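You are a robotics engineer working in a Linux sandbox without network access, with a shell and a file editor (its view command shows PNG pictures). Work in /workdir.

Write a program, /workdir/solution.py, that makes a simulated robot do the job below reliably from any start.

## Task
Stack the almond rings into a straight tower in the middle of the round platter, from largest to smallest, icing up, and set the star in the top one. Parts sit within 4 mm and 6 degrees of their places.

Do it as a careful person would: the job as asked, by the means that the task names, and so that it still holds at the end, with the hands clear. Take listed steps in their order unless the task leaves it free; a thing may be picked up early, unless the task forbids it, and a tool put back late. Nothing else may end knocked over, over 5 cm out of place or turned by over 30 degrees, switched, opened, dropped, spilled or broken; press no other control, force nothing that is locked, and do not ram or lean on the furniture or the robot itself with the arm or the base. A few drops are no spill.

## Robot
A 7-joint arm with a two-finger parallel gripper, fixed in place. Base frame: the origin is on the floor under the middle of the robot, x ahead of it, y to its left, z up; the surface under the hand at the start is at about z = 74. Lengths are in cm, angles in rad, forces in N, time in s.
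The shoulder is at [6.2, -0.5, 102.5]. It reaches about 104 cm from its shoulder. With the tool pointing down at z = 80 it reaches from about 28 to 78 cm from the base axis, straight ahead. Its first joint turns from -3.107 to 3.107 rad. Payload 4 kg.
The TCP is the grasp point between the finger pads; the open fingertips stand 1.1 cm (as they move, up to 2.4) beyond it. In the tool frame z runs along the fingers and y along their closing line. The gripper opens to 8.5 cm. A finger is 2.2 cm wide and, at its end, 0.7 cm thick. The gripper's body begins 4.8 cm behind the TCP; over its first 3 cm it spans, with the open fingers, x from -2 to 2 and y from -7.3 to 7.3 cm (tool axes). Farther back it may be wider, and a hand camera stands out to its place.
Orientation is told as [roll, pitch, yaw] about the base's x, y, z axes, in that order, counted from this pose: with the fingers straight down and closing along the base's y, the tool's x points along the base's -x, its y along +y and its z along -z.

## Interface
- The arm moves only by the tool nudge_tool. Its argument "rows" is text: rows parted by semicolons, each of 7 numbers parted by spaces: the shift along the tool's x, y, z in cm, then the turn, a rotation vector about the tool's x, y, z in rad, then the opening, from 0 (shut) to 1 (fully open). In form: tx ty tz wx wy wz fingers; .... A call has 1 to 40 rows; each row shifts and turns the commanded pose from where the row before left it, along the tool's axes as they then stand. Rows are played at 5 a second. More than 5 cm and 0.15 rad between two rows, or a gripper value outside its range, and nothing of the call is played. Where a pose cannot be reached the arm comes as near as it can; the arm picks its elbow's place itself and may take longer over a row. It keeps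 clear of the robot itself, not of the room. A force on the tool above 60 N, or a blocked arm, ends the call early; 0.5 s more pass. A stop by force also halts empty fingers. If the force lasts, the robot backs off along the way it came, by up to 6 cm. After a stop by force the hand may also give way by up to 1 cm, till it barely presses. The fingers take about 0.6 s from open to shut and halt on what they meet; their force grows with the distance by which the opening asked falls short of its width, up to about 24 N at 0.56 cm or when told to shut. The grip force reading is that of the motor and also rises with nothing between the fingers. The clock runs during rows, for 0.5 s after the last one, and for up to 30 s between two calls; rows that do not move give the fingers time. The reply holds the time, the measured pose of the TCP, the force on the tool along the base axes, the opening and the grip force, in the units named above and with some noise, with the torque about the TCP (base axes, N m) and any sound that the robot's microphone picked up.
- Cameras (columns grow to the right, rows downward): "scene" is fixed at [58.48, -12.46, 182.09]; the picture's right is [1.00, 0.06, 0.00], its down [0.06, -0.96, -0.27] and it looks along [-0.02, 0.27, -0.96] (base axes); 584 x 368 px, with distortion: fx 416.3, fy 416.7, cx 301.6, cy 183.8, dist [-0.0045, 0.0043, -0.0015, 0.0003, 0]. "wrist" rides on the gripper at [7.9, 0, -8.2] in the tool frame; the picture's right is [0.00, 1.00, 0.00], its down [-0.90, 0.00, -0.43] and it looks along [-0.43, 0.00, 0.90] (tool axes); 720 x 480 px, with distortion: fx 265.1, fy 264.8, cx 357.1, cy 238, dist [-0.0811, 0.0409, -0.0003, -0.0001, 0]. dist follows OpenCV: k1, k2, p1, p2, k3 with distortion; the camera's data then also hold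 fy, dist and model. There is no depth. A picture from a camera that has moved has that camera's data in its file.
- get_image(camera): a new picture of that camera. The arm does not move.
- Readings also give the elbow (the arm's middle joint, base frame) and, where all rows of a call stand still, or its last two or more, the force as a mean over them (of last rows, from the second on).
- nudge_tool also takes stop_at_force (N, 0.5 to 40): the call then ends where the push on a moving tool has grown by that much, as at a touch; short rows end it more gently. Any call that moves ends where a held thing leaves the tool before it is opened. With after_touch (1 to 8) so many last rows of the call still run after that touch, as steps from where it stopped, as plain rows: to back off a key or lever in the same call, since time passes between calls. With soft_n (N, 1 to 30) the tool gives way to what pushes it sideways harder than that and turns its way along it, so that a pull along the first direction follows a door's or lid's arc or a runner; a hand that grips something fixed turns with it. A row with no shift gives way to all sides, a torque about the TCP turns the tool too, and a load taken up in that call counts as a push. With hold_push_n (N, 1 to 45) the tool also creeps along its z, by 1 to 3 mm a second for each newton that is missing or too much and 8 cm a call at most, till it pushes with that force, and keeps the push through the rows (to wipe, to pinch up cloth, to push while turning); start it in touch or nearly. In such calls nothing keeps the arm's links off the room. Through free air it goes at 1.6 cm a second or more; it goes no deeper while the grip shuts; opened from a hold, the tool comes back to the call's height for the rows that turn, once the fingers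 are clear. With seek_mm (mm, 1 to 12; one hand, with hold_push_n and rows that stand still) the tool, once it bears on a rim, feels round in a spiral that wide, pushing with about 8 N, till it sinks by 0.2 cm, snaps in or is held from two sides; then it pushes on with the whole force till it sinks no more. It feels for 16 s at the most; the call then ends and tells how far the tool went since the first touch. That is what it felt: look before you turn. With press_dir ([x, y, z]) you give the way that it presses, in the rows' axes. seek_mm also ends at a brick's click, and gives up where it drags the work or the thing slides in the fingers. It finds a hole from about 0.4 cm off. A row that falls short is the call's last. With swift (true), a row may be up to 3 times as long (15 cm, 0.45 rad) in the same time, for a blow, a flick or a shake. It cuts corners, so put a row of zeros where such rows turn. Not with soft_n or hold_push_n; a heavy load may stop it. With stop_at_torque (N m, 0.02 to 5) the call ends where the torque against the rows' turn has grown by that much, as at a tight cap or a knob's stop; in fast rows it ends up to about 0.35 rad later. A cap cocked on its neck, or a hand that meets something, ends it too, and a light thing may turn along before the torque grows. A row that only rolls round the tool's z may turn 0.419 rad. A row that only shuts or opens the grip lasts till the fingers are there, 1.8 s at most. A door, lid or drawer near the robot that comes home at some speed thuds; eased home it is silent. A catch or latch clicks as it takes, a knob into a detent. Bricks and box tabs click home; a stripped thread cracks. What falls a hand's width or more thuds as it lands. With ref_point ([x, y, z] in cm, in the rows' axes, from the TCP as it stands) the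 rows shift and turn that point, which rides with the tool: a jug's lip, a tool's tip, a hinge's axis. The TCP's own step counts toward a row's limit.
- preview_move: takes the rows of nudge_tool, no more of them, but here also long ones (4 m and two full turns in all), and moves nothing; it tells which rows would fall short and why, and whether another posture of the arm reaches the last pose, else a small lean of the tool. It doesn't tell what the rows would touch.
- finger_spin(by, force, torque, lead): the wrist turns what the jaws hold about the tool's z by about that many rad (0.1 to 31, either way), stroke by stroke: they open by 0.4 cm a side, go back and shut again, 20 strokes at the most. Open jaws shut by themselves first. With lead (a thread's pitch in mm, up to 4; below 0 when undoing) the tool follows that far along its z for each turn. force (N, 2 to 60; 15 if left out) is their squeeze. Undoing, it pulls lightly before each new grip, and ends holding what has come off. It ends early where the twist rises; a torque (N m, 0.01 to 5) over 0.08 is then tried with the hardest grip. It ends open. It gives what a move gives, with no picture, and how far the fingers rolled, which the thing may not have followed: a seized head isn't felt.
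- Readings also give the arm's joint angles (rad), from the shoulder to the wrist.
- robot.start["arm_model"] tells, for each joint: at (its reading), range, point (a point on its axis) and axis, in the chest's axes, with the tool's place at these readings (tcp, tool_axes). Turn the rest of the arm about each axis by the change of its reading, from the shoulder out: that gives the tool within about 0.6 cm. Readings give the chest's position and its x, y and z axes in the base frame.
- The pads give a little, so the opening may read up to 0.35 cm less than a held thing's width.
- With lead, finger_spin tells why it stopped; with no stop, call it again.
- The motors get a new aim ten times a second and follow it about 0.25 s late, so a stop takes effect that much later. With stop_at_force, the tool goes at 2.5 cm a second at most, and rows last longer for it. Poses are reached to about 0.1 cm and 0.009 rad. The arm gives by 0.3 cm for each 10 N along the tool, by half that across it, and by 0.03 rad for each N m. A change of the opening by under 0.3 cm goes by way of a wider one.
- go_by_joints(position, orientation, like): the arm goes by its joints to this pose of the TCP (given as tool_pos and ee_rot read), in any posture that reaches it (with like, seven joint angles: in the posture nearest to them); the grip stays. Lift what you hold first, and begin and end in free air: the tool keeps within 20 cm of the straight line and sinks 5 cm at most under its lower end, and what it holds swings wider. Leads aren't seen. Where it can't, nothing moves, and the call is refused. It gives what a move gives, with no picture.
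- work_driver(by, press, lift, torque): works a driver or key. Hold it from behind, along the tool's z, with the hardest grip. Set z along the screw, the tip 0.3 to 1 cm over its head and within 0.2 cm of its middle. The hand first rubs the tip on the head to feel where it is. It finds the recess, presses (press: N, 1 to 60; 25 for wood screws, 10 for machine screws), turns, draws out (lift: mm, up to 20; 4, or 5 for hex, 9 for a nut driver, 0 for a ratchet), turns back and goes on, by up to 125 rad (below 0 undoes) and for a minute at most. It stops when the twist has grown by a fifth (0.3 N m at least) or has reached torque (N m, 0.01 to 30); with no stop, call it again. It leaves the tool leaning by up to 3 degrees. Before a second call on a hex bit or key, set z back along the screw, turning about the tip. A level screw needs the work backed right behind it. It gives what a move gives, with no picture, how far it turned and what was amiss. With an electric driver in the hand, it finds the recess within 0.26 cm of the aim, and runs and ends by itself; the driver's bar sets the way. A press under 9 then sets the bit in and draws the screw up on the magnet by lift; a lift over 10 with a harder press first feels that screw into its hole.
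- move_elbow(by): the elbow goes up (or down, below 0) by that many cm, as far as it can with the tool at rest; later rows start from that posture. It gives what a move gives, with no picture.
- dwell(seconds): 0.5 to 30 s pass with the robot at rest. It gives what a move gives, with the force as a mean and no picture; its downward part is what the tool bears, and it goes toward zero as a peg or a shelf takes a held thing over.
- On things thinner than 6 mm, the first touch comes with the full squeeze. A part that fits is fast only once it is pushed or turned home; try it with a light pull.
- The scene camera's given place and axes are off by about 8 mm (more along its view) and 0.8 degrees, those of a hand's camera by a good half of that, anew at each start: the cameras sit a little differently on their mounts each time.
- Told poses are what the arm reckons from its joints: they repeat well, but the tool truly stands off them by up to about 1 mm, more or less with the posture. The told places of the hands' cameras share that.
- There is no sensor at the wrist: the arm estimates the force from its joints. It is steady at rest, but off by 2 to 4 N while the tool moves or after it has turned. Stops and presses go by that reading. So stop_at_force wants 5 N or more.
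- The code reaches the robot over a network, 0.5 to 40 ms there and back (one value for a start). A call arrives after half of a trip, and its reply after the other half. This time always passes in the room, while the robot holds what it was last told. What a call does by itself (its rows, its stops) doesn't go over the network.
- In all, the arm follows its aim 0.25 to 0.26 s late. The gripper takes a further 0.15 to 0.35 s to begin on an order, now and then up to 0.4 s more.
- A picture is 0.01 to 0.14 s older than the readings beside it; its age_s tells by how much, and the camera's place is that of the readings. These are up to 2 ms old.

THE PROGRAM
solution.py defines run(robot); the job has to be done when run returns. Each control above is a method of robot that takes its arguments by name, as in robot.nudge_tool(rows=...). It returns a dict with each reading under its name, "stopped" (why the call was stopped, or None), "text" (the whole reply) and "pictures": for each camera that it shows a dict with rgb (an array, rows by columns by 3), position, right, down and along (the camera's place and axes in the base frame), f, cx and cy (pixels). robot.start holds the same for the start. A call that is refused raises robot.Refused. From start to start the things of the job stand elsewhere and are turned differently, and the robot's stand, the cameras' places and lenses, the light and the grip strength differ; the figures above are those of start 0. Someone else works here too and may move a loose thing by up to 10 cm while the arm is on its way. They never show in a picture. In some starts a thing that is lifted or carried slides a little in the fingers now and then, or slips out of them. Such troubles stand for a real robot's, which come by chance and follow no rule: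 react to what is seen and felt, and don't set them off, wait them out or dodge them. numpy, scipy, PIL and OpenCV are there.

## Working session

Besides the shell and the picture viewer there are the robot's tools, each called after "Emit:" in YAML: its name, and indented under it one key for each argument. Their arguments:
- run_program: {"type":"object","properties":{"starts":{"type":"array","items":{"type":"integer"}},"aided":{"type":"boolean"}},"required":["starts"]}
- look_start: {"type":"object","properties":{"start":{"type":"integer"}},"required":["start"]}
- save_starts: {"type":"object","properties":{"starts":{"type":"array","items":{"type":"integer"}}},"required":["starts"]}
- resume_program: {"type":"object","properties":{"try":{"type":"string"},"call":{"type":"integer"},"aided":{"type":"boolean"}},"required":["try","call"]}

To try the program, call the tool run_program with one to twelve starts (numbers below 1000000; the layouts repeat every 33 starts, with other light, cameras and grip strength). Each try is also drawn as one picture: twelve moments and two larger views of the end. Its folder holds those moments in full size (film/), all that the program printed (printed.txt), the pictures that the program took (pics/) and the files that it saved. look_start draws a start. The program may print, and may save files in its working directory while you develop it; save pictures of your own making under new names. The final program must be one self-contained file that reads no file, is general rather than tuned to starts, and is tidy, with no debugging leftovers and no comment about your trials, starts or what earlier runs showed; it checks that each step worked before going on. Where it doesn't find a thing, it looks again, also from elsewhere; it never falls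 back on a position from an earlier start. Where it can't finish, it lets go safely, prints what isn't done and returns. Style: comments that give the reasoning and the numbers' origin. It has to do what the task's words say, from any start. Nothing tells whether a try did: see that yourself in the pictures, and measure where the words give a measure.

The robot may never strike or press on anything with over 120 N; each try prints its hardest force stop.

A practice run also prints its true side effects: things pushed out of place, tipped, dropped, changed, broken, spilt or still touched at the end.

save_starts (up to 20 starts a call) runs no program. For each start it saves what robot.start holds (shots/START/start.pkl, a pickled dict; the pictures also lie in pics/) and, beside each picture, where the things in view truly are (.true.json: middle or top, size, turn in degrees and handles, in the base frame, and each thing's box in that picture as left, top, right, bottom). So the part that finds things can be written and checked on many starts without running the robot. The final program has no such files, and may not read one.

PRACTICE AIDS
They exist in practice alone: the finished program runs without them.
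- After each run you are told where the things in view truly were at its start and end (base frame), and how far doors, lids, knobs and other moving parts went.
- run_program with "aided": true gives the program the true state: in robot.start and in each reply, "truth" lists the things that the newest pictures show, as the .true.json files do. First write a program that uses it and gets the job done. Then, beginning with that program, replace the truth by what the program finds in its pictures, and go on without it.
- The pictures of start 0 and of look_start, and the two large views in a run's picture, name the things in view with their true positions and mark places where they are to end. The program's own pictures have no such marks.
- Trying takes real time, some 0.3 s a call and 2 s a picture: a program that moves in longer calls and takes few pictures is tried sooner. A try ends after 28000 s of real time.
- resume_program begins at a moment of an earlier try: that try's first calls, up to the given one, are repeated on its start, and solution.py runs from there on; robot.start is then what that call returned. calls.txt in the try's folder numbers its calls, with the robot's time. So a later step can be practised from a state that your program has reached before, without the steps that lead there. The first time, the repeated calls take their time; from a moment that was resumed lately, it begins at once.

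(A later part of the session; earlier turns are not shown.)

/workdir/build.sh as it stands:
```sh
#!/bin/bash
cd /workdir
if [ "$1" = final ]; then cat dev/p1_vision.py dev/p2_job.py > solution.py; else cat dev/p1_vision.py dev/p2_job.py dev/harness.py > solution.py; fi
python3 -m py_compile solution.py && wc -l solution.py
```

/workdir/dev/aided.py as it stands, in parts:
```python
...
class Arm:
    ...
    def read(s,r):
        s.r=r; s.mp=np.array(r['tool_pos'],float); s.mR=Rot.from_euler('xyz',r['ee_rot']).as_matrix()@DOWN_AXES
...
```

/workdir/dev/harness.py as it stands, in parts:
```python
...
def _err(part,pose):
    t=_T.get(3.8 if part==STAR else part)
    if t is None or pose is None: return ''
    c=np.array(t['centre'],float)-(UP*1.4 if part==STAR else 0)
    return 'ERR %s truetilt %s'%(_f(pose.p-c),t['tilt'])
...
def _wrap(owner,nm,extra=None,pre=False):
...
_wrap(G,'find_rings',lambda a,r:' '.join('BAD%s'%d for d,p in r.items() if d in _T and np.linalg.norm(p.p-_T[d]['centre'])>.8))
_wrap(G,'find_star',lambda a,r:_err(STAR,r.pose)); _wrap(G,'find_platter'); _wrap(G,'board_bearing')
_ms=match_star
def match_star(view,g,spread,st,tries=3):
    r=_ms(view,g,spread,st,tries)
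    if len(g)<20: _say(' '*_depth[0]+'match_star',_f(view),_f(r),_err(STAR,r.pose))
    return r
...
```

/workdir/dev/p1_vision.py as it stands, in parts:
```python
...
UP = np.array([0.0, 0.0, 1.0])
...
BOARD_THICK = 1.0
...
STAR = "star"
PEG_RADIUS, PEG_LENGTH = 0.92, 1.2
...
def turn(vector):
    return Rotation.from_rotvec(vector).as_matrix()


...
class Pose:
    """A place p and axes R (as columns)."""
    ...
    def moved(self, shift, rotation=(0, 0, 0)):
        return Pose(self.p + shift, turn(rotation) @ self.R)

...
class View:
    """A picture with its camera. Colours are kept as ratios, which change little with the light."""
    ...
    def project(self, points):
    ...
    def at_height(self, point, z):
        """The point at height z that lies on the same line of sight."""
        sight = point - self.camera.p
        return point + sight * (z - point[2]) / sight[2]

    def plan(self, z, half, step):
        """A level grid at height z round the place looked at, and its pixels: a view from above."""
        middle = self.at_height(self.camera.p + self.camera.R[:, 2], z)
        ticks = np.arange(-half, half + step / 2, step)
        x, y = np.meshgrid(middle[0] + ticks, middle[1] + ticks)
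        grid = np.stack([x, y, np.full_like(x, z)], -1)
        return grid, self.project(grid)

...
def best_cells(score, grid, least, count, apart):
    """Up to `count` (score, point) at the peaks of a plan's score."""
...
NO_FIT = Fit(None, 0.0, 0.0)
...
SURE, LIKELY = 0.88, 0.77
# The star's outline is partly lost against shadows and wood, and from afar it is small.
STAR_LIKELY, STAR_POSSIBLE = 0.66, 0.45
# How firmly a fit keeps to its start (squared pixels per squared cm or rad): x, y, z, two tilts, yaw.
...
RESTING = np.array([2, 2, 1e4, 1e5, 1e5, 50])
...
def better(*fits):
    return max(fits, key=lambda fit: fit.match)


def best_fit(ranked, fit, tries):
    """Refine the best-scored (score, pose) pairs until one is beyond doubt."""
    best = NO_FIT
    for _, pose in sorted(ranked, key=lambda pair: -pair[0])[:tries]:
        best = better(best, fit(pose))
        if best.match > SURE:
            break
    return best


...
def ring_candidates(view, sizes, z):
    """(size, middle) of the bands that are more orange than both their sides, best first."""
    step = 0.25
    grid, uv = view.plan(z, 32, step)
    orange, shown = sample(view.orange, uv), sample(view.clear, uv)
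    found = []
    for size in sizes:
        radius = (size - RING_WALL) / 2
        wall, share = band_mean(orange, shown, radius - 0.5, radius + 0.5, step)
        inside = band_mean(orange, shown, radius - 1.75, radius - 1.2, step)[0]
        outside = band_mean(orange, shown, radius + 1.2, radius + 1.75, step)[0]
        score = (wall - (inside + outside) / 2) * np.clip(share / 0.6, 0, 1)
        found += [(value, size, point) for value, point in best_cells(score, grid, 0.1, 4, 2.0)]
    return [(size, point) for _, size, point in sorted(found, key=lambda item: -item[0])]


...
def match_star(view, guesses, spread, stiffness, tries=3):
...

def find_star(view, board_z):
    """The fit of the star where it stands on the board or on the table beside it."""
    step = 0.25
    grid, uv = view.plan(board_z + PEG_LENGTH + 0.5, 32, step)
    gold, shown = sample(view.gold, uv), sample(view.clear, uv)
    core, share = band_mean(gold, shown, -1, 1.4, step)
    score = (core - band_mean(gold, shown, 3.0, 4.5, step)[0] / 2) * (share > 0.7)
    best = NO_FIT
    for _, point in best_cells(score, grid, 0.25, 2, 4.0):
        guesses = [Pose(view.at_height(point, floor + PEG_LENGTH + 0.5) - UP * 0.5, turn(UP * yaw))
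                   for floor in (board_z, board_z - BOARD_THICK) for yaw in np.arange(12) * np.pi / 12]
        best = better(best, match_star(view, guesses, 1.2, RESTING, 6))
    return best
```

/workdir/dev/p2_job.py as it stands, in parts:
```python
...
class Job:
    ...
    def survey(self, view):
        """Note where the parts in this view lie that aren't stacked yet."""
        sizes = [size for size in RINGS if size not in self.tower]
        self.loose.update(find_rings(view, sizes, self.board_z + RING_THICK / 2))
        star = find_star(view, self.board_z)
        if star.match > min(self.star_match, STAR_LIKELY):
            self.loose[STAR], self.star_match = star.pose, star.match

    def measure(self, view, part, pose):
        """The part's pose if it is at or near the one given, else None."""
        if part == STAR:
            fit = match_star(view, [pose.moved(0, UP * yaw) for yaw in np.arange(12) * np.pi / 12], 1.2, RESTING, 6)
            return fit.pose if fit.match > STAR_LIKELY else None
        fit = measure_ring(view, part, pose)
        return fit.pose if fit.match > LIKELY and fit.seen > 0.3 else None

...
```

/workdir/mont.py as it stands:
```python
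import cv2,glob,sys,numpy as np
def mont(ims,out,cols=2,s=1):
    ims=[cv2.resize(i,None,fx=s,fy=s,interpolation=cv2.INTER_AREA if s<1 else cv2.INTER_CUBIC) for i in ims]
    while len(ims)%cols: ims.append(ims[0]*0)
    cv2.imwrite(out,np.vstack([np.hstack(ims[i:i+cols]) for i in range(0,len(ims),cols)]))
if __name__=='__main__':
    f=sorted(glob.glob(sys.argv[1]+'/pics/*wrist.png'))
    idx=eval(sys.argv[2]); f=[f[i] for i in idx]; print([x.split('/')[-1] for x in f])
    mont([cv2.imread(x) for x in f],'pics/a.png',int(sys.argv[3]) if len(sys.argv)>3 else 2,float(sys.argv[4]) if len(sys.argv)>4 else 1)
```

```bash
cd /workdir; ls runs; head -90 runs/007_start33/log.txt | cut -c1-190
```

```text
002_start1
004_start3
005_start3
006_start1
006_start27
006_start32
006_start8
007_start33
007_start41
#3 rows 31  t 7.2 [58.17, 28.13, 100.49] e [0.01, 0.01, 0.0] w 8.5 J [0.3, 0.6, -0.3, 1.2, 0.2, 1.2, -0.1]  
 fit_platter V4 [58.33, 26.85, 76.2] (1.50 0.60 0.20) -> [58.48, 26.65, 75.81] ERR [0.78, -0.55, -0.39] truetilt 0 0.0s
find_platter V4 76.20 -> [58.48, 26.65, 75.81]  0.1s
board_bearing V4 75.00 0.48 -> 0.80  0.1s
 #5 rows 8  t 9.6 [58.45, 26.6, 81.2] e [-0.03, -0.05, 0.01] w 0.0 J [0.3, 0.9, -0.3, 1.3, 0.2, 1.0, -0.2]  
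 #6 rows 17 G t 12.0 [58.43, 26.61, 78.56] e [-0.05, -0.04, 3.37] w 0.0 J [0.3, 0.9, -0.3, 1.3, 0.3, 1.0, -0.2] STOP stopped in row 9: the force on the tool changed by as much as was aske[-1
 #7 rows 2  t 13.0 [58.46, 26.57, 79.53] e [0.03, -0.04, -0.03] w 0.0 J [0.3, 0.9, -0.3, 1.3, 0.2, 1.0, -0.2]  
 #8 rows 13 G t 14.7 [58.45, 26.58, 78.59] e [-0.03, -0.07, 3.4] w 0.0 J [0.3, 0.9, -0.2, 1.3, 0.2, 1.0, -0.2] STOP stopped in row 6: the force on the tool changed by as much as was aske[-0.
 #9 rows 2  t 15.7 [58.52, 26.59, 79.55] e [0.07, 0.01, -0.04] w 0.0 J [0.3, 0.9, -0.3, 1.3, 0.2, 1.0, -0.2]  
touch_platter  -> 76.20  0.0s
#10 rows 20  t 20.2 [55.21, 24.41, 85.01] e [0.03, 0.02, 0.0] w 8.47 J [0.5, 0.7, 0.2, 1.4, -0.1, 1.0, -1.5]  
#12 rows 19  t 24.7 [55.63, 31.98, 83.18] e [0.03, 0.07, -0.02] w 8.47 J [0.4, 0.9, -0.3, 1.2, 0.2, 1.1, -0.2]  
#14 rows 8  t 26.9 [67.88, 20.22, 94.93] e [-0.0, -0.02, -0.01] w 8.47 J [0.2, 0.9, -0.3, 0.7, 0.2, 1.5, 0.1]  
#16 rows 19  t 31.4 [54.77, 25.34, 85.05] e [0.02, 0.01, 0.04] w 8.47 J [0.2, 0.8, -0.6, 1.4, 0.5, 1.1, 1.2]  
calibrate (V11 V13 V15 V17) [58.54, 26.7, 76.2] -> (P(-0.52 0.31 -0.48 t0.4) [57.81, 27.15, 76.2] 0.23) [-0.0023 -0.0075  0.0057] 0.231 ERR [0.11, -0.05, -0.0] truetilt 0 0.1s
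>advance  14.60
 >search  14.60 None
  #18 rows 16  t 35.4 [52.71, 20.77, 99.36] e [0.0, 0.04, 0.07] w 8.47 J [0.1, 0.4, -0.4, 1.5, 0.1, 1.0, 0.3]  
  find_rings V19 (..) 75.60 -> {9.8 12.2 9.0 11.4 14.6 13.8}  5.3s
  find_star V19 75.00 -> Fit(P(44.99 8.48 75.20 t0.0) m0.74 s1.00) ERR [0.19, 0.08, -0.0] truetilt 0 0.3s
 search -> None  5.7s
 #20 rows 13  t 44.5 [29.79, 39.91, 83.65] e [-0.01, 0.01, -0.08] w 3.01 J [0.8, 0.7, -0.4, 1.7, 0.3, 0.8, -0.3]  
 find_rings V21 (..) 75.60 -> {7.4 9.0 14.6 8.2}  2.2s
 find_star V21 75.00 -> Fit(P(45.06 8.19 75.19 t0.1) m0.50 s0.81) ERR [0.26, -0.21, -0.01] truetilt 0 0.3s
 measure_ring V21 14.60 P(24.40 43.60 75.72 t0.1) -> Fit(P(24.22 43.64 75.57 t0.1) m0.99 s0.90) ERR [0.12, -0.16, -0.03] truetilt 0 0.0s
 >pick  14.60
  #22 rows 2  t 48.7 [29.75, 39.92, 83.55] e [0.11, -0.04, -0.03] w 3.01 J [0.8, 0.7, -0.4, 1.7, 0.3, 0.8, -0.3]  
  #23 rows 17 G t 52.7 [29.7, 39.93, 77.6] e [0.06, -0.03, 0.02] w 3.01 J [0.8, 0.8, -0.3, 1.8, 0.4, 0.7, -0.4]  
  #24 rows 1  t 54.0 [29.7, 39.94, 77.61] e [0.03, -0.01, 0.02] w 1.15 J [0.8, 0.8, -0.3, 1.8, 0.4, 0.7, -0.4]  
  #25 rows 5  t 55.6 [29.71, 39.96, 83.58] e [0.03, 0.02, -0.02] w 1.15 J [0.8, 0.7, -0.4, 1.7, 0.3, 0.8, -0.3]  
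 pick -> True  0.4s
 >deliver  14.60
  #26 rows 14  t 59.0 [59.56, 20.84, 81.87] e [0.03, 0.08, 0.04] w 1.15 J [0.3, 0.9, -0.2, 1.3, 0.2, 1.0, -0.2]  
  measure_ring V27 14.60 P(57.81 27.22 79.83 t0.0) -> Fit(P(58.42 27.18 79.85 t0.2) m0.92 s0.77) ERR [0.02, -0.02, -0.05] truetilt 0 0.0s
   fit_platter V27 [57.81, 27.15, 76.2] -> [57.82, 27.15, 76.2] ERR [0.12, -0.05, -0.0] truetilt 0 0.0s
  platter_stayed  V27 -> True  0.0s
  top_stayed  V27 -> True  0.0s
  >set_down  [57.81, 27.15, 76.8]
   #28 rows 8 G t 61.2 [58.95, 20.89, 79.52] e [0.01, 0.07, -0.02] w 1.15 J [0.3, 0.9, -0.2, 1.4, 0.2, 0.9, -0.2]  
   measure_ring V29 14.60 P(57.81 27.23 77.50 t0.2) -> Fit(P(57.78 27.22 77.50 t0.2) m0.93 s0.77) ERR [-0.02, -0.08, -0.1] truetilt 0 0.0s
   #30 rows 2  t 62.2 [58.96, 20.89, 79.54] e [-0.01, 0.07, 0.01] w 1.15 J [0.3, 0.9, -0.2, 1.4, 0.2, 0.9, -0.2]  
   #31 rows 3 G t 63.3 [59.03, 20.81, 78.9] e [0.06, -0.01, 0.04] w 1.15 J [0.3, 0.9, -0.2, 1.4, 0.2, 0.9, -0.2]  
   #32 rows 1  t 64.5 [59.01, 20.8, 78.88] e [0.01, -0.02, -0.0] w 3.04 J [0.3, 0.9, -0.2, 1.4, 0.2, 0.9, -0.2]  
   #33 rows 5  t 66.0 [59.01, 20.8, 84.93] e [0.01, -0.01, 0.05] w 3.04 J [0.3, 0.8, -0.2, 1.3, 0.2, 1.0, -0.2]  
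  set_down -> True  0.1s
 deliver -> True  0.2s
 find_rings V34 (..) 75.60 -> {6.6 13.8 14.6 12.2 5.0}  2.6s
 find_star V34 75.00 -> Fit(None m0.00 s0.00)  0.0s
 measure_ring V34 14.60 P(57.87 27.14 76.88 t0.2) -> Fit(P(57.83 27.12 76.74 t0.0) m0.94 s0.94) ERR [0.03, -0.08, -0.06] truetilt 0 0.0s
advance -> None  12.2s
>advance  13.80
 #35 rows 5  t 70.7 [61.41, 10.06, 83.66] e [-0.08, -0.02, 0.02] w 3.04 J [0.1, 0.8, -0.2, 1.4, 0.2, 1.0, -0.0]  
 find_rings V36 (..) 75.60 -> {6.6 13.8 9.0}  2.3s
 find_star V36 75.00 -> Fit(P(45.64 8.15 76.20 t0.0) m0.82 s0.20) ERR [0.84, -0.25, 1.0] truetilt 0 0.2s
 measure_ring V36 13.80 P(63.19 4.17 75.63 t0.2) -> Fit(P(63.15 4.18 75.58 t0.2) m0.96 s0.92) ERR [0.05, -0.02, -0.02] truetilt 0 0.0s
 >pick  13.80
  #37 rows 2  t 75.2 [61.44, 10.05, 83.52] e [-0.0, -0.04, -0.07] w 3.04 J [0.1, 0.8, -0.2, 1.3, 0.2, 1.0, -0.0]  
  #38 rows 17 G t 79.2 [61.47, 10.09, 77.68] e [0.03, -0.0, 0.09] w 3.04 J [0.1, 0.9, -0.2, 1.4, 0.2, 0.9, -0.0]  
  #39 rows 1  t 80.3 [61.48, 10.09, 77.69] e [0.02, -0.0, 0.06] w 1.36 J [0.1, 0.9, -0.2, 1.4, 0.2, 0.9, -0.0]  
  #40 rows 5  t 81.8 [61.45, 10.08, 83.7] e [-0.02, -0.01, 0.04] w 1.36 J [0.1, 0.8, -0.2, 1.4, 0.2, 1.0, -0.0]  
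 pick -> True  0.5s
 >deliver  13.80
  #41 rows 10  t 84.5 [54.97, 32.62, 83.0] e [-0.05, 0.0, -0.11] w 1.36 J [0.5, 0.9, -0.2, 1.2, 0.2, 1.1, -0.3]  
  measure_ring V42 13.80 P(57.75 27.15 80.87 t0.2) -> Fit(P(58.17 27.28 80.92 t0.1) m0.95 s0.81) ERR [0.07, -0.12, 0.02] truetilt 0 0.0s
   fit_platter V42 [57.81, 27.15, 76.2] -> [57.84, 27.14, 76.2] ERR [0.14, -0.06, -0.0] truetilt 0 0.0s
  platter_stayed  V42 -> True  0.0s
   measure_ring V42 14.60 P(57.83 27.12 76.74 t0.0) -> Fit(P(57.88 27.11 76.80 t0.2) m0.98 s0.44) ERR [0.08, -0.09, -0.0] truetilt 0 0.0s
  top_stayed  V42 -> True  0.0s
  >set_down  [57.81, 27.15, 78.0]
   #43 rows 7 G t 86.6 [54.62, 32.42, 80.74] e [0.01, -0.07, -0.05] w 1.36 J [0.5, 0.9, -0.2, 1.3, 0.2, 1.0, -0.3]  
   measure_ring V44 13.80 P(57.82 27.08 78.66 t0.1) -> Fit(P(57.81 27.04 78.64 t0.1) m0.93 s0.81) ERR [0.01, -0.16, -0.06] truetilt 0 0.0s
   #45 rows 2  t 87.6 [54.65, 32.52, 80.84] e [0.03, -0.0, 0.03] w 1.36 J [0.5, 0.9, -0.2, 1.3, 0.2, 1.0, -0.3]  
   #46 rows 3 G t 88.7 [54.55, 32.55, 80.1] e [-0.07, 0.03, -0.04] w 1.36 J [0.5, 0.9, -0.2, 1.3, 0.2, 1.0, -0.3]  
   #47 rows 1  t 90.2 [54.55, 32.55, 80.11] e [-0.03, 0.01, -0.01] w 2.97 J [0.5, 0.9, -0.2, 1.3, 0.2, 1.0, -0.3]  
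   #48 rows 5  t 91.8 [54.62, 32.48, 86.11] e [0.05, -0.06, -0.0] w 2.97 J [0.5, 0.8, -0.2, 1.2, 0.2, 1.1, -0.2]  
  set_down -> True  0.1s
 deliver -> True  0.3s
 find_rings V49 (..) 75.60 -> {12.2 10.6 6.6 13.8 5.0}  1.8s
 find_star V49 75.00 -> Fit(None m0.00 s0.00)  0.0s
 measure_ring V49 13.80 P(57.74 27.17 78.00 t0.1) -> Fit(P(57.76 27.24 78.00 t0.2) m0.97 s0.92) ERR [0.06, -0.06, -0.0] truetilt 0 0.0s
advance -> None  6.1s
>advance  13.00
 >search  13.00 None
  #50 rows 10  t 96.3 [51.84, 21.27, 99.28] e [0.04, -0.06, -0.01] w 2.97 J [-0.0, 0.5, -0.6, 1.5, 0.2, 1.1, 0.7]  
  find_rings V51 (..) 75.60 -> {9.8 12.2 7.4 9.0 6.6 8.2 11.4}  2.8s
  find_star V51 75.00 -> Fit(P(44.95 8.48 75.20 t0.0) m0.70 s0.80) ERR [0.15, 0.08, -0.0] truetilt 0 0.2s
  #52 rows 11  t 102.3 [30.91, 38.58, 99.55] e [-0.01, -0.08, 0.11] w 2.97 J [0.4, 0.3, -0.7, 1.8, 0.2, 0.8, 0.1]  
  find_rings V53 (..) 75.60 -> {10.6 12.2 7.4}  3.6s
  find_star V53 75.00 -> Fit(None m0.00 s0.00)  0.0s
  #54 rows 20  t 110.6 [71.82, 1.74, 99.22] e [0.03, 0.02, -0.07] w 2.97 J [-0.2, 0.9, -0.5, 0.7, 0.2, 1.5, 1.1]  
```

```bash
cd /workdir; grep -n "STOP\|SOUND\|BAD\|>advance\|put_aside\|top_stayed.*False\|platter_stayed.*False" runs/007_start33/log.txt | cut -c1-220
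```

```text
6: #6 rows 17 G t 12.0 [58.43, 26.61, 78.56] e [-0.05, -0.04, 3.37] w 0.0 J [0.3, 0.9, -0.3, 1.3, 0.3, 1.0, -0.2] STOP stopped in row 9: the force on the tool changed by as much as was aske[-1.5, -0.6, 2.5] 
8: #8 rows 13 G t 14.7 [58.45, 26.58, 78.59] e [-0.03, -0.07, 3.4] w 0.0 J [0.3, 0.9, -0.2, 1.3, 0.2, 1.0, -0.2] STOP stopped in row 6: the force on the tool changed by as much as was aske[-0.3, -0.1, 0.2] 
16:>advance  14.60
51:>advance  13.80
82:>advance  13.00
124:>advance  12.20
155:>advance  11.40
190:>advance  10.60
221:>advance  9.80
252:>advance  9.00
266:>advance  9.00
301:>advance  8.20
332:>advance  7.40
363:>advance  6.60
394:>advance  5.80
411:  top_stayed  V210 -> False  0.0s
412:  >put_aside 
423:  put_aside -> None  0.3s
426:>advance  6.60
432:>advance  5.80
463:>advance  5.00
494:>advance  star
```

```bash
cd /workdir; sed -n '252,266p;385,432p;494,540p' runs/007_start33/log.txt | sed 's/ J \[[^]]*\]//' | cut -c1-170; grep "find_star" runs/007_start41/log.txt | grep -v None | cut -c1-130 | head -30
```

```text
>advance  9.00
 #133 rows 8  t 249.5 [37.92, 28.83, 83.52] e [-0.03, -0.0, -0.02] w 3.04  
 find_rings V134 (..) 75.60 -> {7.4 9.0 8.2}  1.1s
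 find_star V134 75.00 -> Fit(P(44.86 9.40 76.19 t0.0) m0.65 s1.00) ERR [0.06, 1.0, 0.99] truetilt 0 0.3s
 measure_ring V134 9.00 P(35.19 31.38 75.53 t0.5) -> Fit(P(35.17 31.30 75.56 t0.2) m0.92 s0.99) ERR [0.07, -0.1, -0.04] truetilt 0 0.0s
 >pick  9.00
  #135 rows 2  t 253.0 [37.9, 28.77, 83.49] e [-0.02, 0.01, -0.08] w 3.04  
  #136 rows 17 G t 257.0 [37.95, 28.74, 77.56] e [0.03, -0.02, -0.01] w 3.04  
  #137 rows 1  t 258.2 [37.95, 28.74, 77.58] e [0.01, -0.01, 0.01] w 1.4  
  #138 rows 5  t 259.7 [37.93, 28.72, 83.56] e [-0.01, -0.02, -0.01] w 0.0  
  #139 rows 1  t 261.0 [37.94, 28.73, 83.57] e [0.0, -0.0, 0.0] w 3.01  
  #140 rows 5  t 262.6 [37.9, 28.78, 89.59] e [-0.04, 0.05, 0.02] w 3.01  
 pick -> False  0.6s
advance -> None  3.1s
>advance  9.00
   #199 rows 3 G t 360.5 [57.81, 27.19, 90.18] e [-0.01, -0.02, 0.02] w 6.47  
   #200 rows 1  t 361.7 [57.81, 27.19, 90.19] e [-0.01, -0.01, 0.02] w 8.01  
   #201 rows 5  t 363.2 [57.88, 27.25, 96.23] e [0.07, 0.05, 0.05] w 8.01  
  set_down -> True  0.1s
 deliver -> True  0.3s
 find_rings V202 (6.60 5.80 5.00) 75.60 -> {}  0.7s
 find_star V202 75.00 -> Fit(P(44.94 8.29 75.20 t0.0) m0.66 s0.46) ERR [0.14, -0.11, -0.0] truetilt 0 0.2s
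 measure_ring V202 6.60 P(57.79 27.13 88.85 t0.1) -> Fit(P(57.85 27.16 88.75 t0.3) m0.99 s1.00) ERR [0.05, -0.04, -0.05] truetilt 0 0.0s
advance -> None  3.0s
>advance  5.80
 #203 rows 14  t 367.6 [86.22, 4.57, 83.31] e [0.07, 0.07, -0.1] w 7.21  
 find_rings V204 (5.80 5.00) 75.60 -> {5.8}  0.2s
 find_star V204 75.00 -> Fit(None m0.00 s0.00)  0.0s
 measure_ring V204 5.80 P(86.32 4.51 75.62 t0.4) -> Fit(P(86.33 4.47 75.66 t0.6) m0.99 s1.00) ERR [0.13, -0.03, 0.06] truetilt 0 0.0s
 >pick  5.80
  #205 rows 2  t 369.1 [86.21, 4.58, 83.47] e [0.05, 0.12, 0.03] w 7.21  
  #206 rows 17 G t 373.1 [86.17, 4.43, 77.35] e [0.01, -0.03, -0.09] w 7.21  
  #207 rows 1  t 374.7 [86.19, 4.46, 77.41] e [0.03, 0.02, 0.01] w 5.81  
  #208 rows 5  t 376.3 [86.19, 4.45, 83.47] e [0.01, -0.0, 0.07] w 5.81  
 pick -> True  0.1s
 >deliver  5.80
  #209 rows 14  t 379.7 [57.71, 27.06, 94.69] e [0.03, 0.01, 0.0] w 5.81  
  measure_ring V210 5.80 P(57.82 27.16 93.00 t0.5) -> Fit(P(57.75 27.00 92.84 t1.6) m0.96 s1.00) ERR [0.05, -0.1, -0.06] truetilt 2 0.0s
   fit_platter V210 [57.81, 27.15, 76.2] -> [57.87, 27.17, 76.2] ERR [0.17, -0.03, -0.0] truetilt 0 0.0s
  platter_stayed  V210 -> True  0.0s
   measure_ring V210 6.60 P(57.85 27.16 88.75 t0.3) -> Fit(P(57.81 27.11 88.77 t2.1) m0.93 s0.27) ERR [0.01, -0.09, -0.03] truetilt 0 0.0s
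  top_stayed  V210 -> False  0.0s
  >put_aside 
   #211 rows 11  t 382.8 [37.12, 30.69, 80.4] e [-0.0, -0.04, -0.04] w 5.81  
   measure_ring V212 5.80 P(37.22 30.65 78.55 t0.1) -> Fit(P(37.23 30.64 78.57 t0.4) m0.99 s1.00) ERR [0.03, -0.06, -0.03] truetilt 0 0.0s
   >set_down  [37.23, 30.69, 75.6]
    #213 rows 7 G t 384.8 [37.12, 30.78, 78.06] e [-0.01, 0.03, -0.06] w 5.81  
    measure_ring V214 5.80 P(37.22 30.71 76.23 t0.2) -> Fit(P(37.25 30.69 76.23 t0.2) m0.98 s0.97) ERR [0.05, -0.11, -0.07] truetilt 1 0.0s
    #215 rows 2  t 385.8 [37.13, 30.78, 78.08] e [0.04, 0.01, -0.04] w 5.81  
    #216 rows 3 G t 387.0 [37.04, 30.76, 77.48] e [-0.05, -0.01, 0.03] w 5.81  
    #217 rows 1  t 388.1 [37.05, 30.76, 77.48] e [-0.02, -0.0, 0.01] w 7.28  
    #218 rows 5  t 389.6 [37.06, 30.75, 83.53] e [0.0, -0.01, 0.06] w 7.28  
   set_down -> True  0.1s
  put_aside -> None  0.3s
 deliver -> False  0.6s
advance -> None  1.1s
>advance  6.60
 #219 rows 10  t 392.4 [57.81, 27.15, 96.13] e [-0.04, -0.01, 0.05] w 8.08  
 find_rings V220 (6.60 5.80 5.00) 75.60 -> {}  0.7s
 find_star V220 75.00 -> Fit(P(44.89 8.27 75.20 t0.0) m0.61 s0.86) ERR [0.09, -0.13, -0.0] truetilt 0 0.3s
 measure_ring V220 6.60 P(57.85 27.16 88.75 t0.3) -> Fit(P(57.82 27.13 88.75 t0.3) m0.95 s1.00) ERR [0.02, -0.07, -0.05] truetilt 0 0.0s
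advance -> None  1.6s
>advance  5.80
>advance  star
 #251 rows 13  t 441.6 [44.94, 8.17, 84.9] e [0.04, -0.07, -0.06] w 3.53  
 find_rings V252 () 75.60 -> {}  0.0s
 find_star V252 75.00 -> Fit(P(44.94 8.41 75.20 t0.1) m0.83 s1.00) ERR [0.14, 0.01, -0.0] truetilt 0 0.3s
 match_star V252 Fit(P(44.94 8.41 75.20 t0.0) m0.83 s1.00) ERR [0.14, 0.01, -0.0] truetilt 0
 >pick  star
  #253 rows 2  t 443.2 [44.92, 8.46, 84.94] e [-0.02, 0.05, -0.02] w 3.53  
  #254 rows 17 G t 447.2 [44.89, 8.42, 78.96] e [-0.05, 0.01, 0.0] w 3.53  
  #255 rows 1  t 448.5 [44.89, 8.42, 78.96] e [-0.02, 0.01, 0.0] w 1.01  
  #256 rows 5  t 450.1 [44.91, 8.44, 84.97] e [0.01, 0.02, 0.01] w 1.01  
 pick -> True  0.1s
 >deliver  star
  #257 rows 12  t 453.1 [57.85, 27.19, 99.61] e [0.03, -0.03, -0.15] w 1.01  
  match_star V258 Fit(P(57.88 27.19 95.95 t1.0) m0.84 s0.45) ERR [-0.02, -0.01, 0.05] truetilt 0
   fit_platter V258 [57.81, 27.15, 76.2] -> [57.78, 27.19, 76.2] ERR [0.08, -0.01, -0.0] truetilt 0 0.0s
  platter_stayed  V258 -> True  0.0s
   measure_ring V258 5.00 P(57.84 27.21 91.25 t0.9) -> Fit(P(57.85 27.17 91.16 t2.3) m0.95 s0.49) ERR [0.15, -0.03, -0.04] truetilt 0 0.0s
  top_stayed  V258 -> True  0.0s
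  >set_down  [57.84, 27.21, 91.8]
   #259 rows 7 G t 455.2 [57.85, 27.18, 97.4] e [0.08, 0.01, 0.04] w 1.01  
   match_star V260 Fit(P(57.91 27.21 93.74 t0.3) m0.71 s0.48) ERR [0.01, 0.01, 0.04] truetilt 1
   #261 rows 2  t 456.4 [57.85, 27.18, 97.4] e [0.05, 0.01, 0.04] w 1.01  
   #262 rows 6 G t 458.1 [57.8, 27.2, 95.52] e [-0.0, 0.03, 0.03] w 1.01  
   #263 rows 1  t 459.2 [57.82, 27.2, 95.4] e [0.02, 0.01, -0.1] w 3.53  
   #264 rows 5  t 460.8 [57.83, 27.19, 101.51] e [0.02, -0.0, 0.06] w 3.53  
  set_down -> True  0.2s
 deliver -> True  0.4s
 find_rings V265 () 75.60 -> {}  0.0s
 find_star V265 75.00 -> Fit(P(64.60 20.80 76.20 t0.0) m0.34 s1.00) ERR [6.8, -6.5, -15.6] truetilt 0 0.4s
 match_star V265 Fit(P(57.82 27.26 91.86 t0.1) m0.68 s1.00) ERR [0.02, -0.04, 0.06] truetilt 0
advance -> None  1.9s
#266 rows 4  t 462.8 [57.83, 27.23, 106.49] e [0.01, 0.04, 0.01] w 3.53  
  find_star V19 75.04 -> Fit(P(32.47 -14.19 75.24 t0.0) m0.66 s1.00) ERR [0.07, -0.09, 0.04] truetilt 0 0.2s
 find_star V36 75.04 -> Fit(P(31.89 -14.17 75.24 t0.0) m0.36 s0.17) ERR [-0.51, -0.07, 0.04] truetilt 0 0.1s
 find_star V38 75.04 -> Fit(P(32.19 -14.14 75.24 t0.1) m0.48 s0.35) ERR [-0.21, -0.04, 0.04] truetilt 0 0.3s
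  find_star V53 75.04 -> Fit(P(32.39 -14.17 75.24 t0.0) m0.65 s1.00) ERR [-0.01, -0.07, 0.04] truetilt 0 0.2s
  find_star V57 75.04 -> Fit(P(32.51 -14.17 75.24 t0.0) m0.62 s0.83) ERR [0.11, -0.07, 0.04] truetilt 0 0.3s
 find_star V119 75.04 -> Fit(P(32.12 -13.93 75.24 t0.0) m0.27 s0.37) ERR [-0.28, 0.17, 0.04] truetilt 0 0.3s
 find_star V132 75.04 -> Fit(P(32.12 -14.20 75.24 t0.0) m0.72 s0.38) ERR [-0.28, -0.1, 0.04] truetilt 0 0.2s
 find_star V149 75.04 -> Fit(P(32.35 -14.30 75.23 t0.2) m0.76 s1.00) ERR [-0.05, -0.2, 0.03] truetilt 0 0.6s
 find_star V177 75.04 -> Fit(P(32.18 -14.22 75.24 t0.0) m0.62 s0.84) ERR [-0.22, -0.12, 0.04] truetilt 0 0.3s
 find_star V179 75.04 -> Fit(P(32.32 -14.12 75.23 t0.1) m0.48 s0.68) ERR [-0.08, -0.02, 0.03] truetilt 0 0.5s
 find_star V192 75.04 -> Fit(P(32.28 -14.23 75.24 t0.1) m0.65 s0.82) ERR [-0.12, -0.13, 0.04] truetilt 0 0.3s
 find_star V207 75.04 -> Fit(P(32.32 -14.22 75.24 t0.1) m0.51 s0.90) ERR [-0.08, -0.12, 0.04] truetilt 0 0.3s
 find_star V224 75.04 -> Fit(P(32.42 -14.27 75.24 t0.1) m0.87 s0.95) ERR [0.02, -0.17, 0.04] truetilt 0 0.7s
 find_star V237 75.04 -> Fit(P(54.15 3.86 75.24 t0.0) m0.29 s1.00) ERR [-0.75, 10.96, -16.56] truetilt 0 0.5s
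```

```bash
cd /workdir; ls runs/007_start33/pics | sed -n '1,14p' | tr '\n' ' '; ls runs/007_start33/pics | tail -4; cat > dev/rp.py <<'E'
import sys,pickle,json,glob,os; sys.path.insert(0,'dev'); sys.path.insert(0,'.')
from p1_vision import *
def load(run,n):
    """view number n (call count) of a run with the harness"""
    P=pickle.load(open(f'{run}/pics.pkl','rb')); e=P[n]
    fs=sorted(f for f in glob.glob(f'{run}/pics/*.png') if not os.path.basename(f).startswith('000'))
    f=fs[e['k']-1]; j=json.load(open(f[:-3]+'json')); j=j.get('camera',j)
    pic={k:(np.array(v) if isinstance(v,list) else v) for k,v in j.items()}; pic['rgb']=cv2.imread(f)[...,::-1].copy()
    return View(pic,Pose(*e['mount'])),e,f
def true_pose(e,part):
    t=e['truth'][3.8 if part==STAR else part]
    return Pose(np.array(t['centre'])-(UP*1.4 if part==STAR else 0),turn(UP*np.radians(t['yaw'])))
E
python3 - <<'E'
import sys; sys.path.insert(0,'/workdir/dev')
from rp import *
from mont import mont
print(open(sorted(glob.glob('runs/007_start33/pics/*wrist.json'))[3]).read()[:600])
ims=[]
for run in ('runs/007_start33','runs/007_start41'):
    ns=sorted(pickle.load(open(run+'/pics.pkl','rb')))[-4:]
    for n in ns:
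        v,e,f=load(run,n); p=true_pose(e,STAR); u,w=v.project(p.p+UP).astype(int)
        im=cv2.imread(f); crop=np.s_[max(w-75,0):max(w-75,0)+150,u-75:u+75]
        g=cv2.applyColorMap(np.clip(v.gold*400,0,255).astype(np.uint8),cv2.COLORMAP_JET)
        ims+=[im[crop],g[crop]]
mont(ims,'pics/a.png',4,2)
E
```

```text
000_scene.json 000_scene.png 000_wrist.json 000_wrist.png 001_wrist.json 001_wrist.png 002_scene.json 002_scene.png 005_wrist.json 005_wrist.png 014_wrist.json 014_wrist.png 016_wrist.json 016_wrist.png 300_wrist.json
300_wrist.png
305_wrist.json
305_wrist.png
{"position": [58.65, 17.43, 93.31], "right": [-0.902, -0.4317, -0.0001], "down": [-0.389, 0.8126, 0.4342], "along": [-0.1873, 0.3918, -0.9008], "f": 265.1, "cx": 357.1, "cy": 238.0, "fy": 264.8, "dist": [-0.0811, 0.0409, -0.0003, -0.0001, 0], "model": "radial", "age_s": 0.042}
```

View /workdir/pics/a.png

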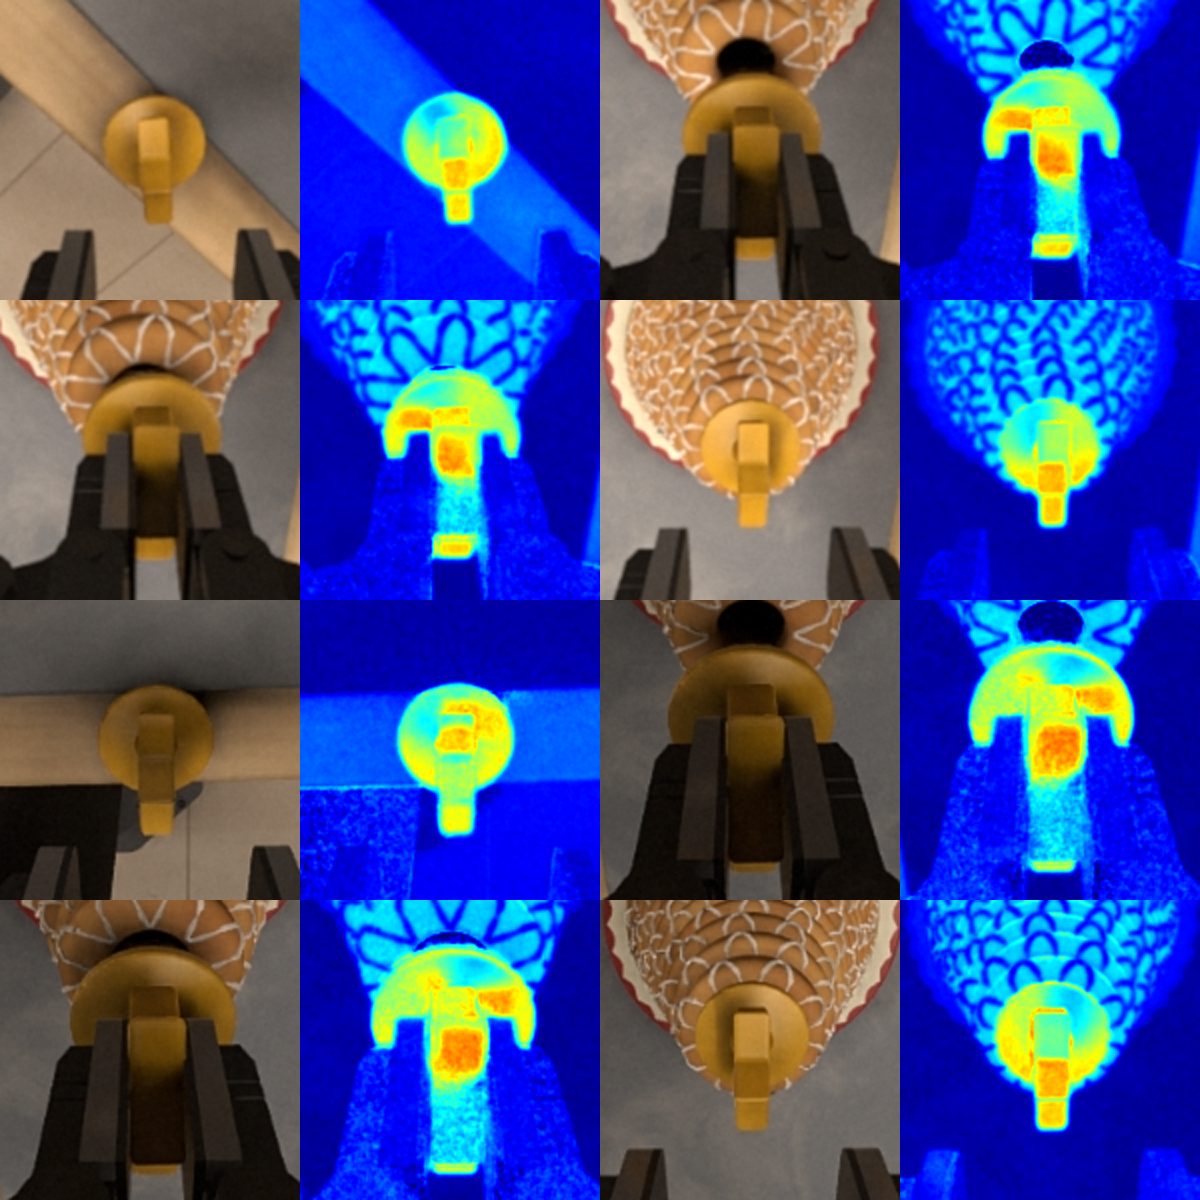

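```bash
cd /workdir; cat > dev/ed.py <<'E'
class F:
    def __init__(s,p): s.p=p; s.s=open(p).read()
    def rep(s,a,b):
        assert s.s.count(a)==1,(s.s.count(a),a)
        s.s=s.s.replace(a,b); s.save()
    def between(s,a,b,new):
        i=s.s.index(a); j=s.s.index(b,i); s.s=s.s[:i]+new+s.s[j:]; s.save()
    def save(s): open(s.p,'w').write(s.s)
V=F('/workdir/dev/p1_vision.py'); J=F('/workdir/dev/p2_job.py'); H=F('/workdir/dev/harness.py')
E
python3 - <<'E'
import sys; sys.path.insert(0,'/workdir/dev')
from ed import *
V.rep("STAR_LIKELY, STAR_POSSIBLE = 0.66, 0.45","STAR_LIKELY, STAR_POSSIBLE = 0.58, 0.45")
J.rep("fit.match > LIKELY and fit.seen > 0.3 else None","fit.match > LIKELY and fit.seen > 0.15 else None")
J.rep("if star.match > min(self.star_match, STAR_LIKELY):","if star.match > min(self.star_match, STAR_LIKELY) and star.seen > 0.7:")
J.rep('''            fit = match_star(view, [pose.moved(0, UP * yaw) for yaw in np.arange(12) * np.pi / 12], 1.2, RESTING, 6)
''','''            fit = measure_star(view, pose.p, [pose.p[2]] if pose.p[2] > self.board_z + 3 else
                               [self.board_z + PEG_LENGTH, self.board_z + PEG_LENGTH - BOARD_THICK])
''')
V.between("def find_star(view, board_z):","    step = 0.25\n    grid, uv = view.plan(board_z + PEG",'''def measure_star(view, point, heights):
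    """The fit of the star standing upright where this point shows, its frame at one of these heights."""
    spins = [turn(UP * yaw) for yaw in np.arange(12) * np.pi / 12]
    return better(*(match_star(view, [Pose(view.at_height(point, z), spin) for spin in spins], 1.2, RESTING)
                    for z in heights))


def find_star(view, board_z):
    """The fit of the star where it stands on the board or on the table beside it."""
''')
V.s=V.s[:V.s.index("    best = NO_FIT\n    for _, point in best_cells(score, grid, 0.25")]+'''    heights = [board_z + PEG_LENGTH, board_z + PEG_LENGTH - BOARD_THICK]
    return better(NO_FIT, *(measure_star(view, point - UP * 0.5, heights)
                            for _, point in best_cells(score, grid, 0.25, 2, 4.0)))
'''; V.save()
H.rep("    if len(g)<20: _say","    if len(g)<10: _say")
H.rep("_wrap(G,'find_platter');","_wrap(G,'find_platter'); _wrap(G,'measure_star',lambda a,r:_err(STAR,r.pose));")
E
./build.sh
```

```text
1273 solution.py
```

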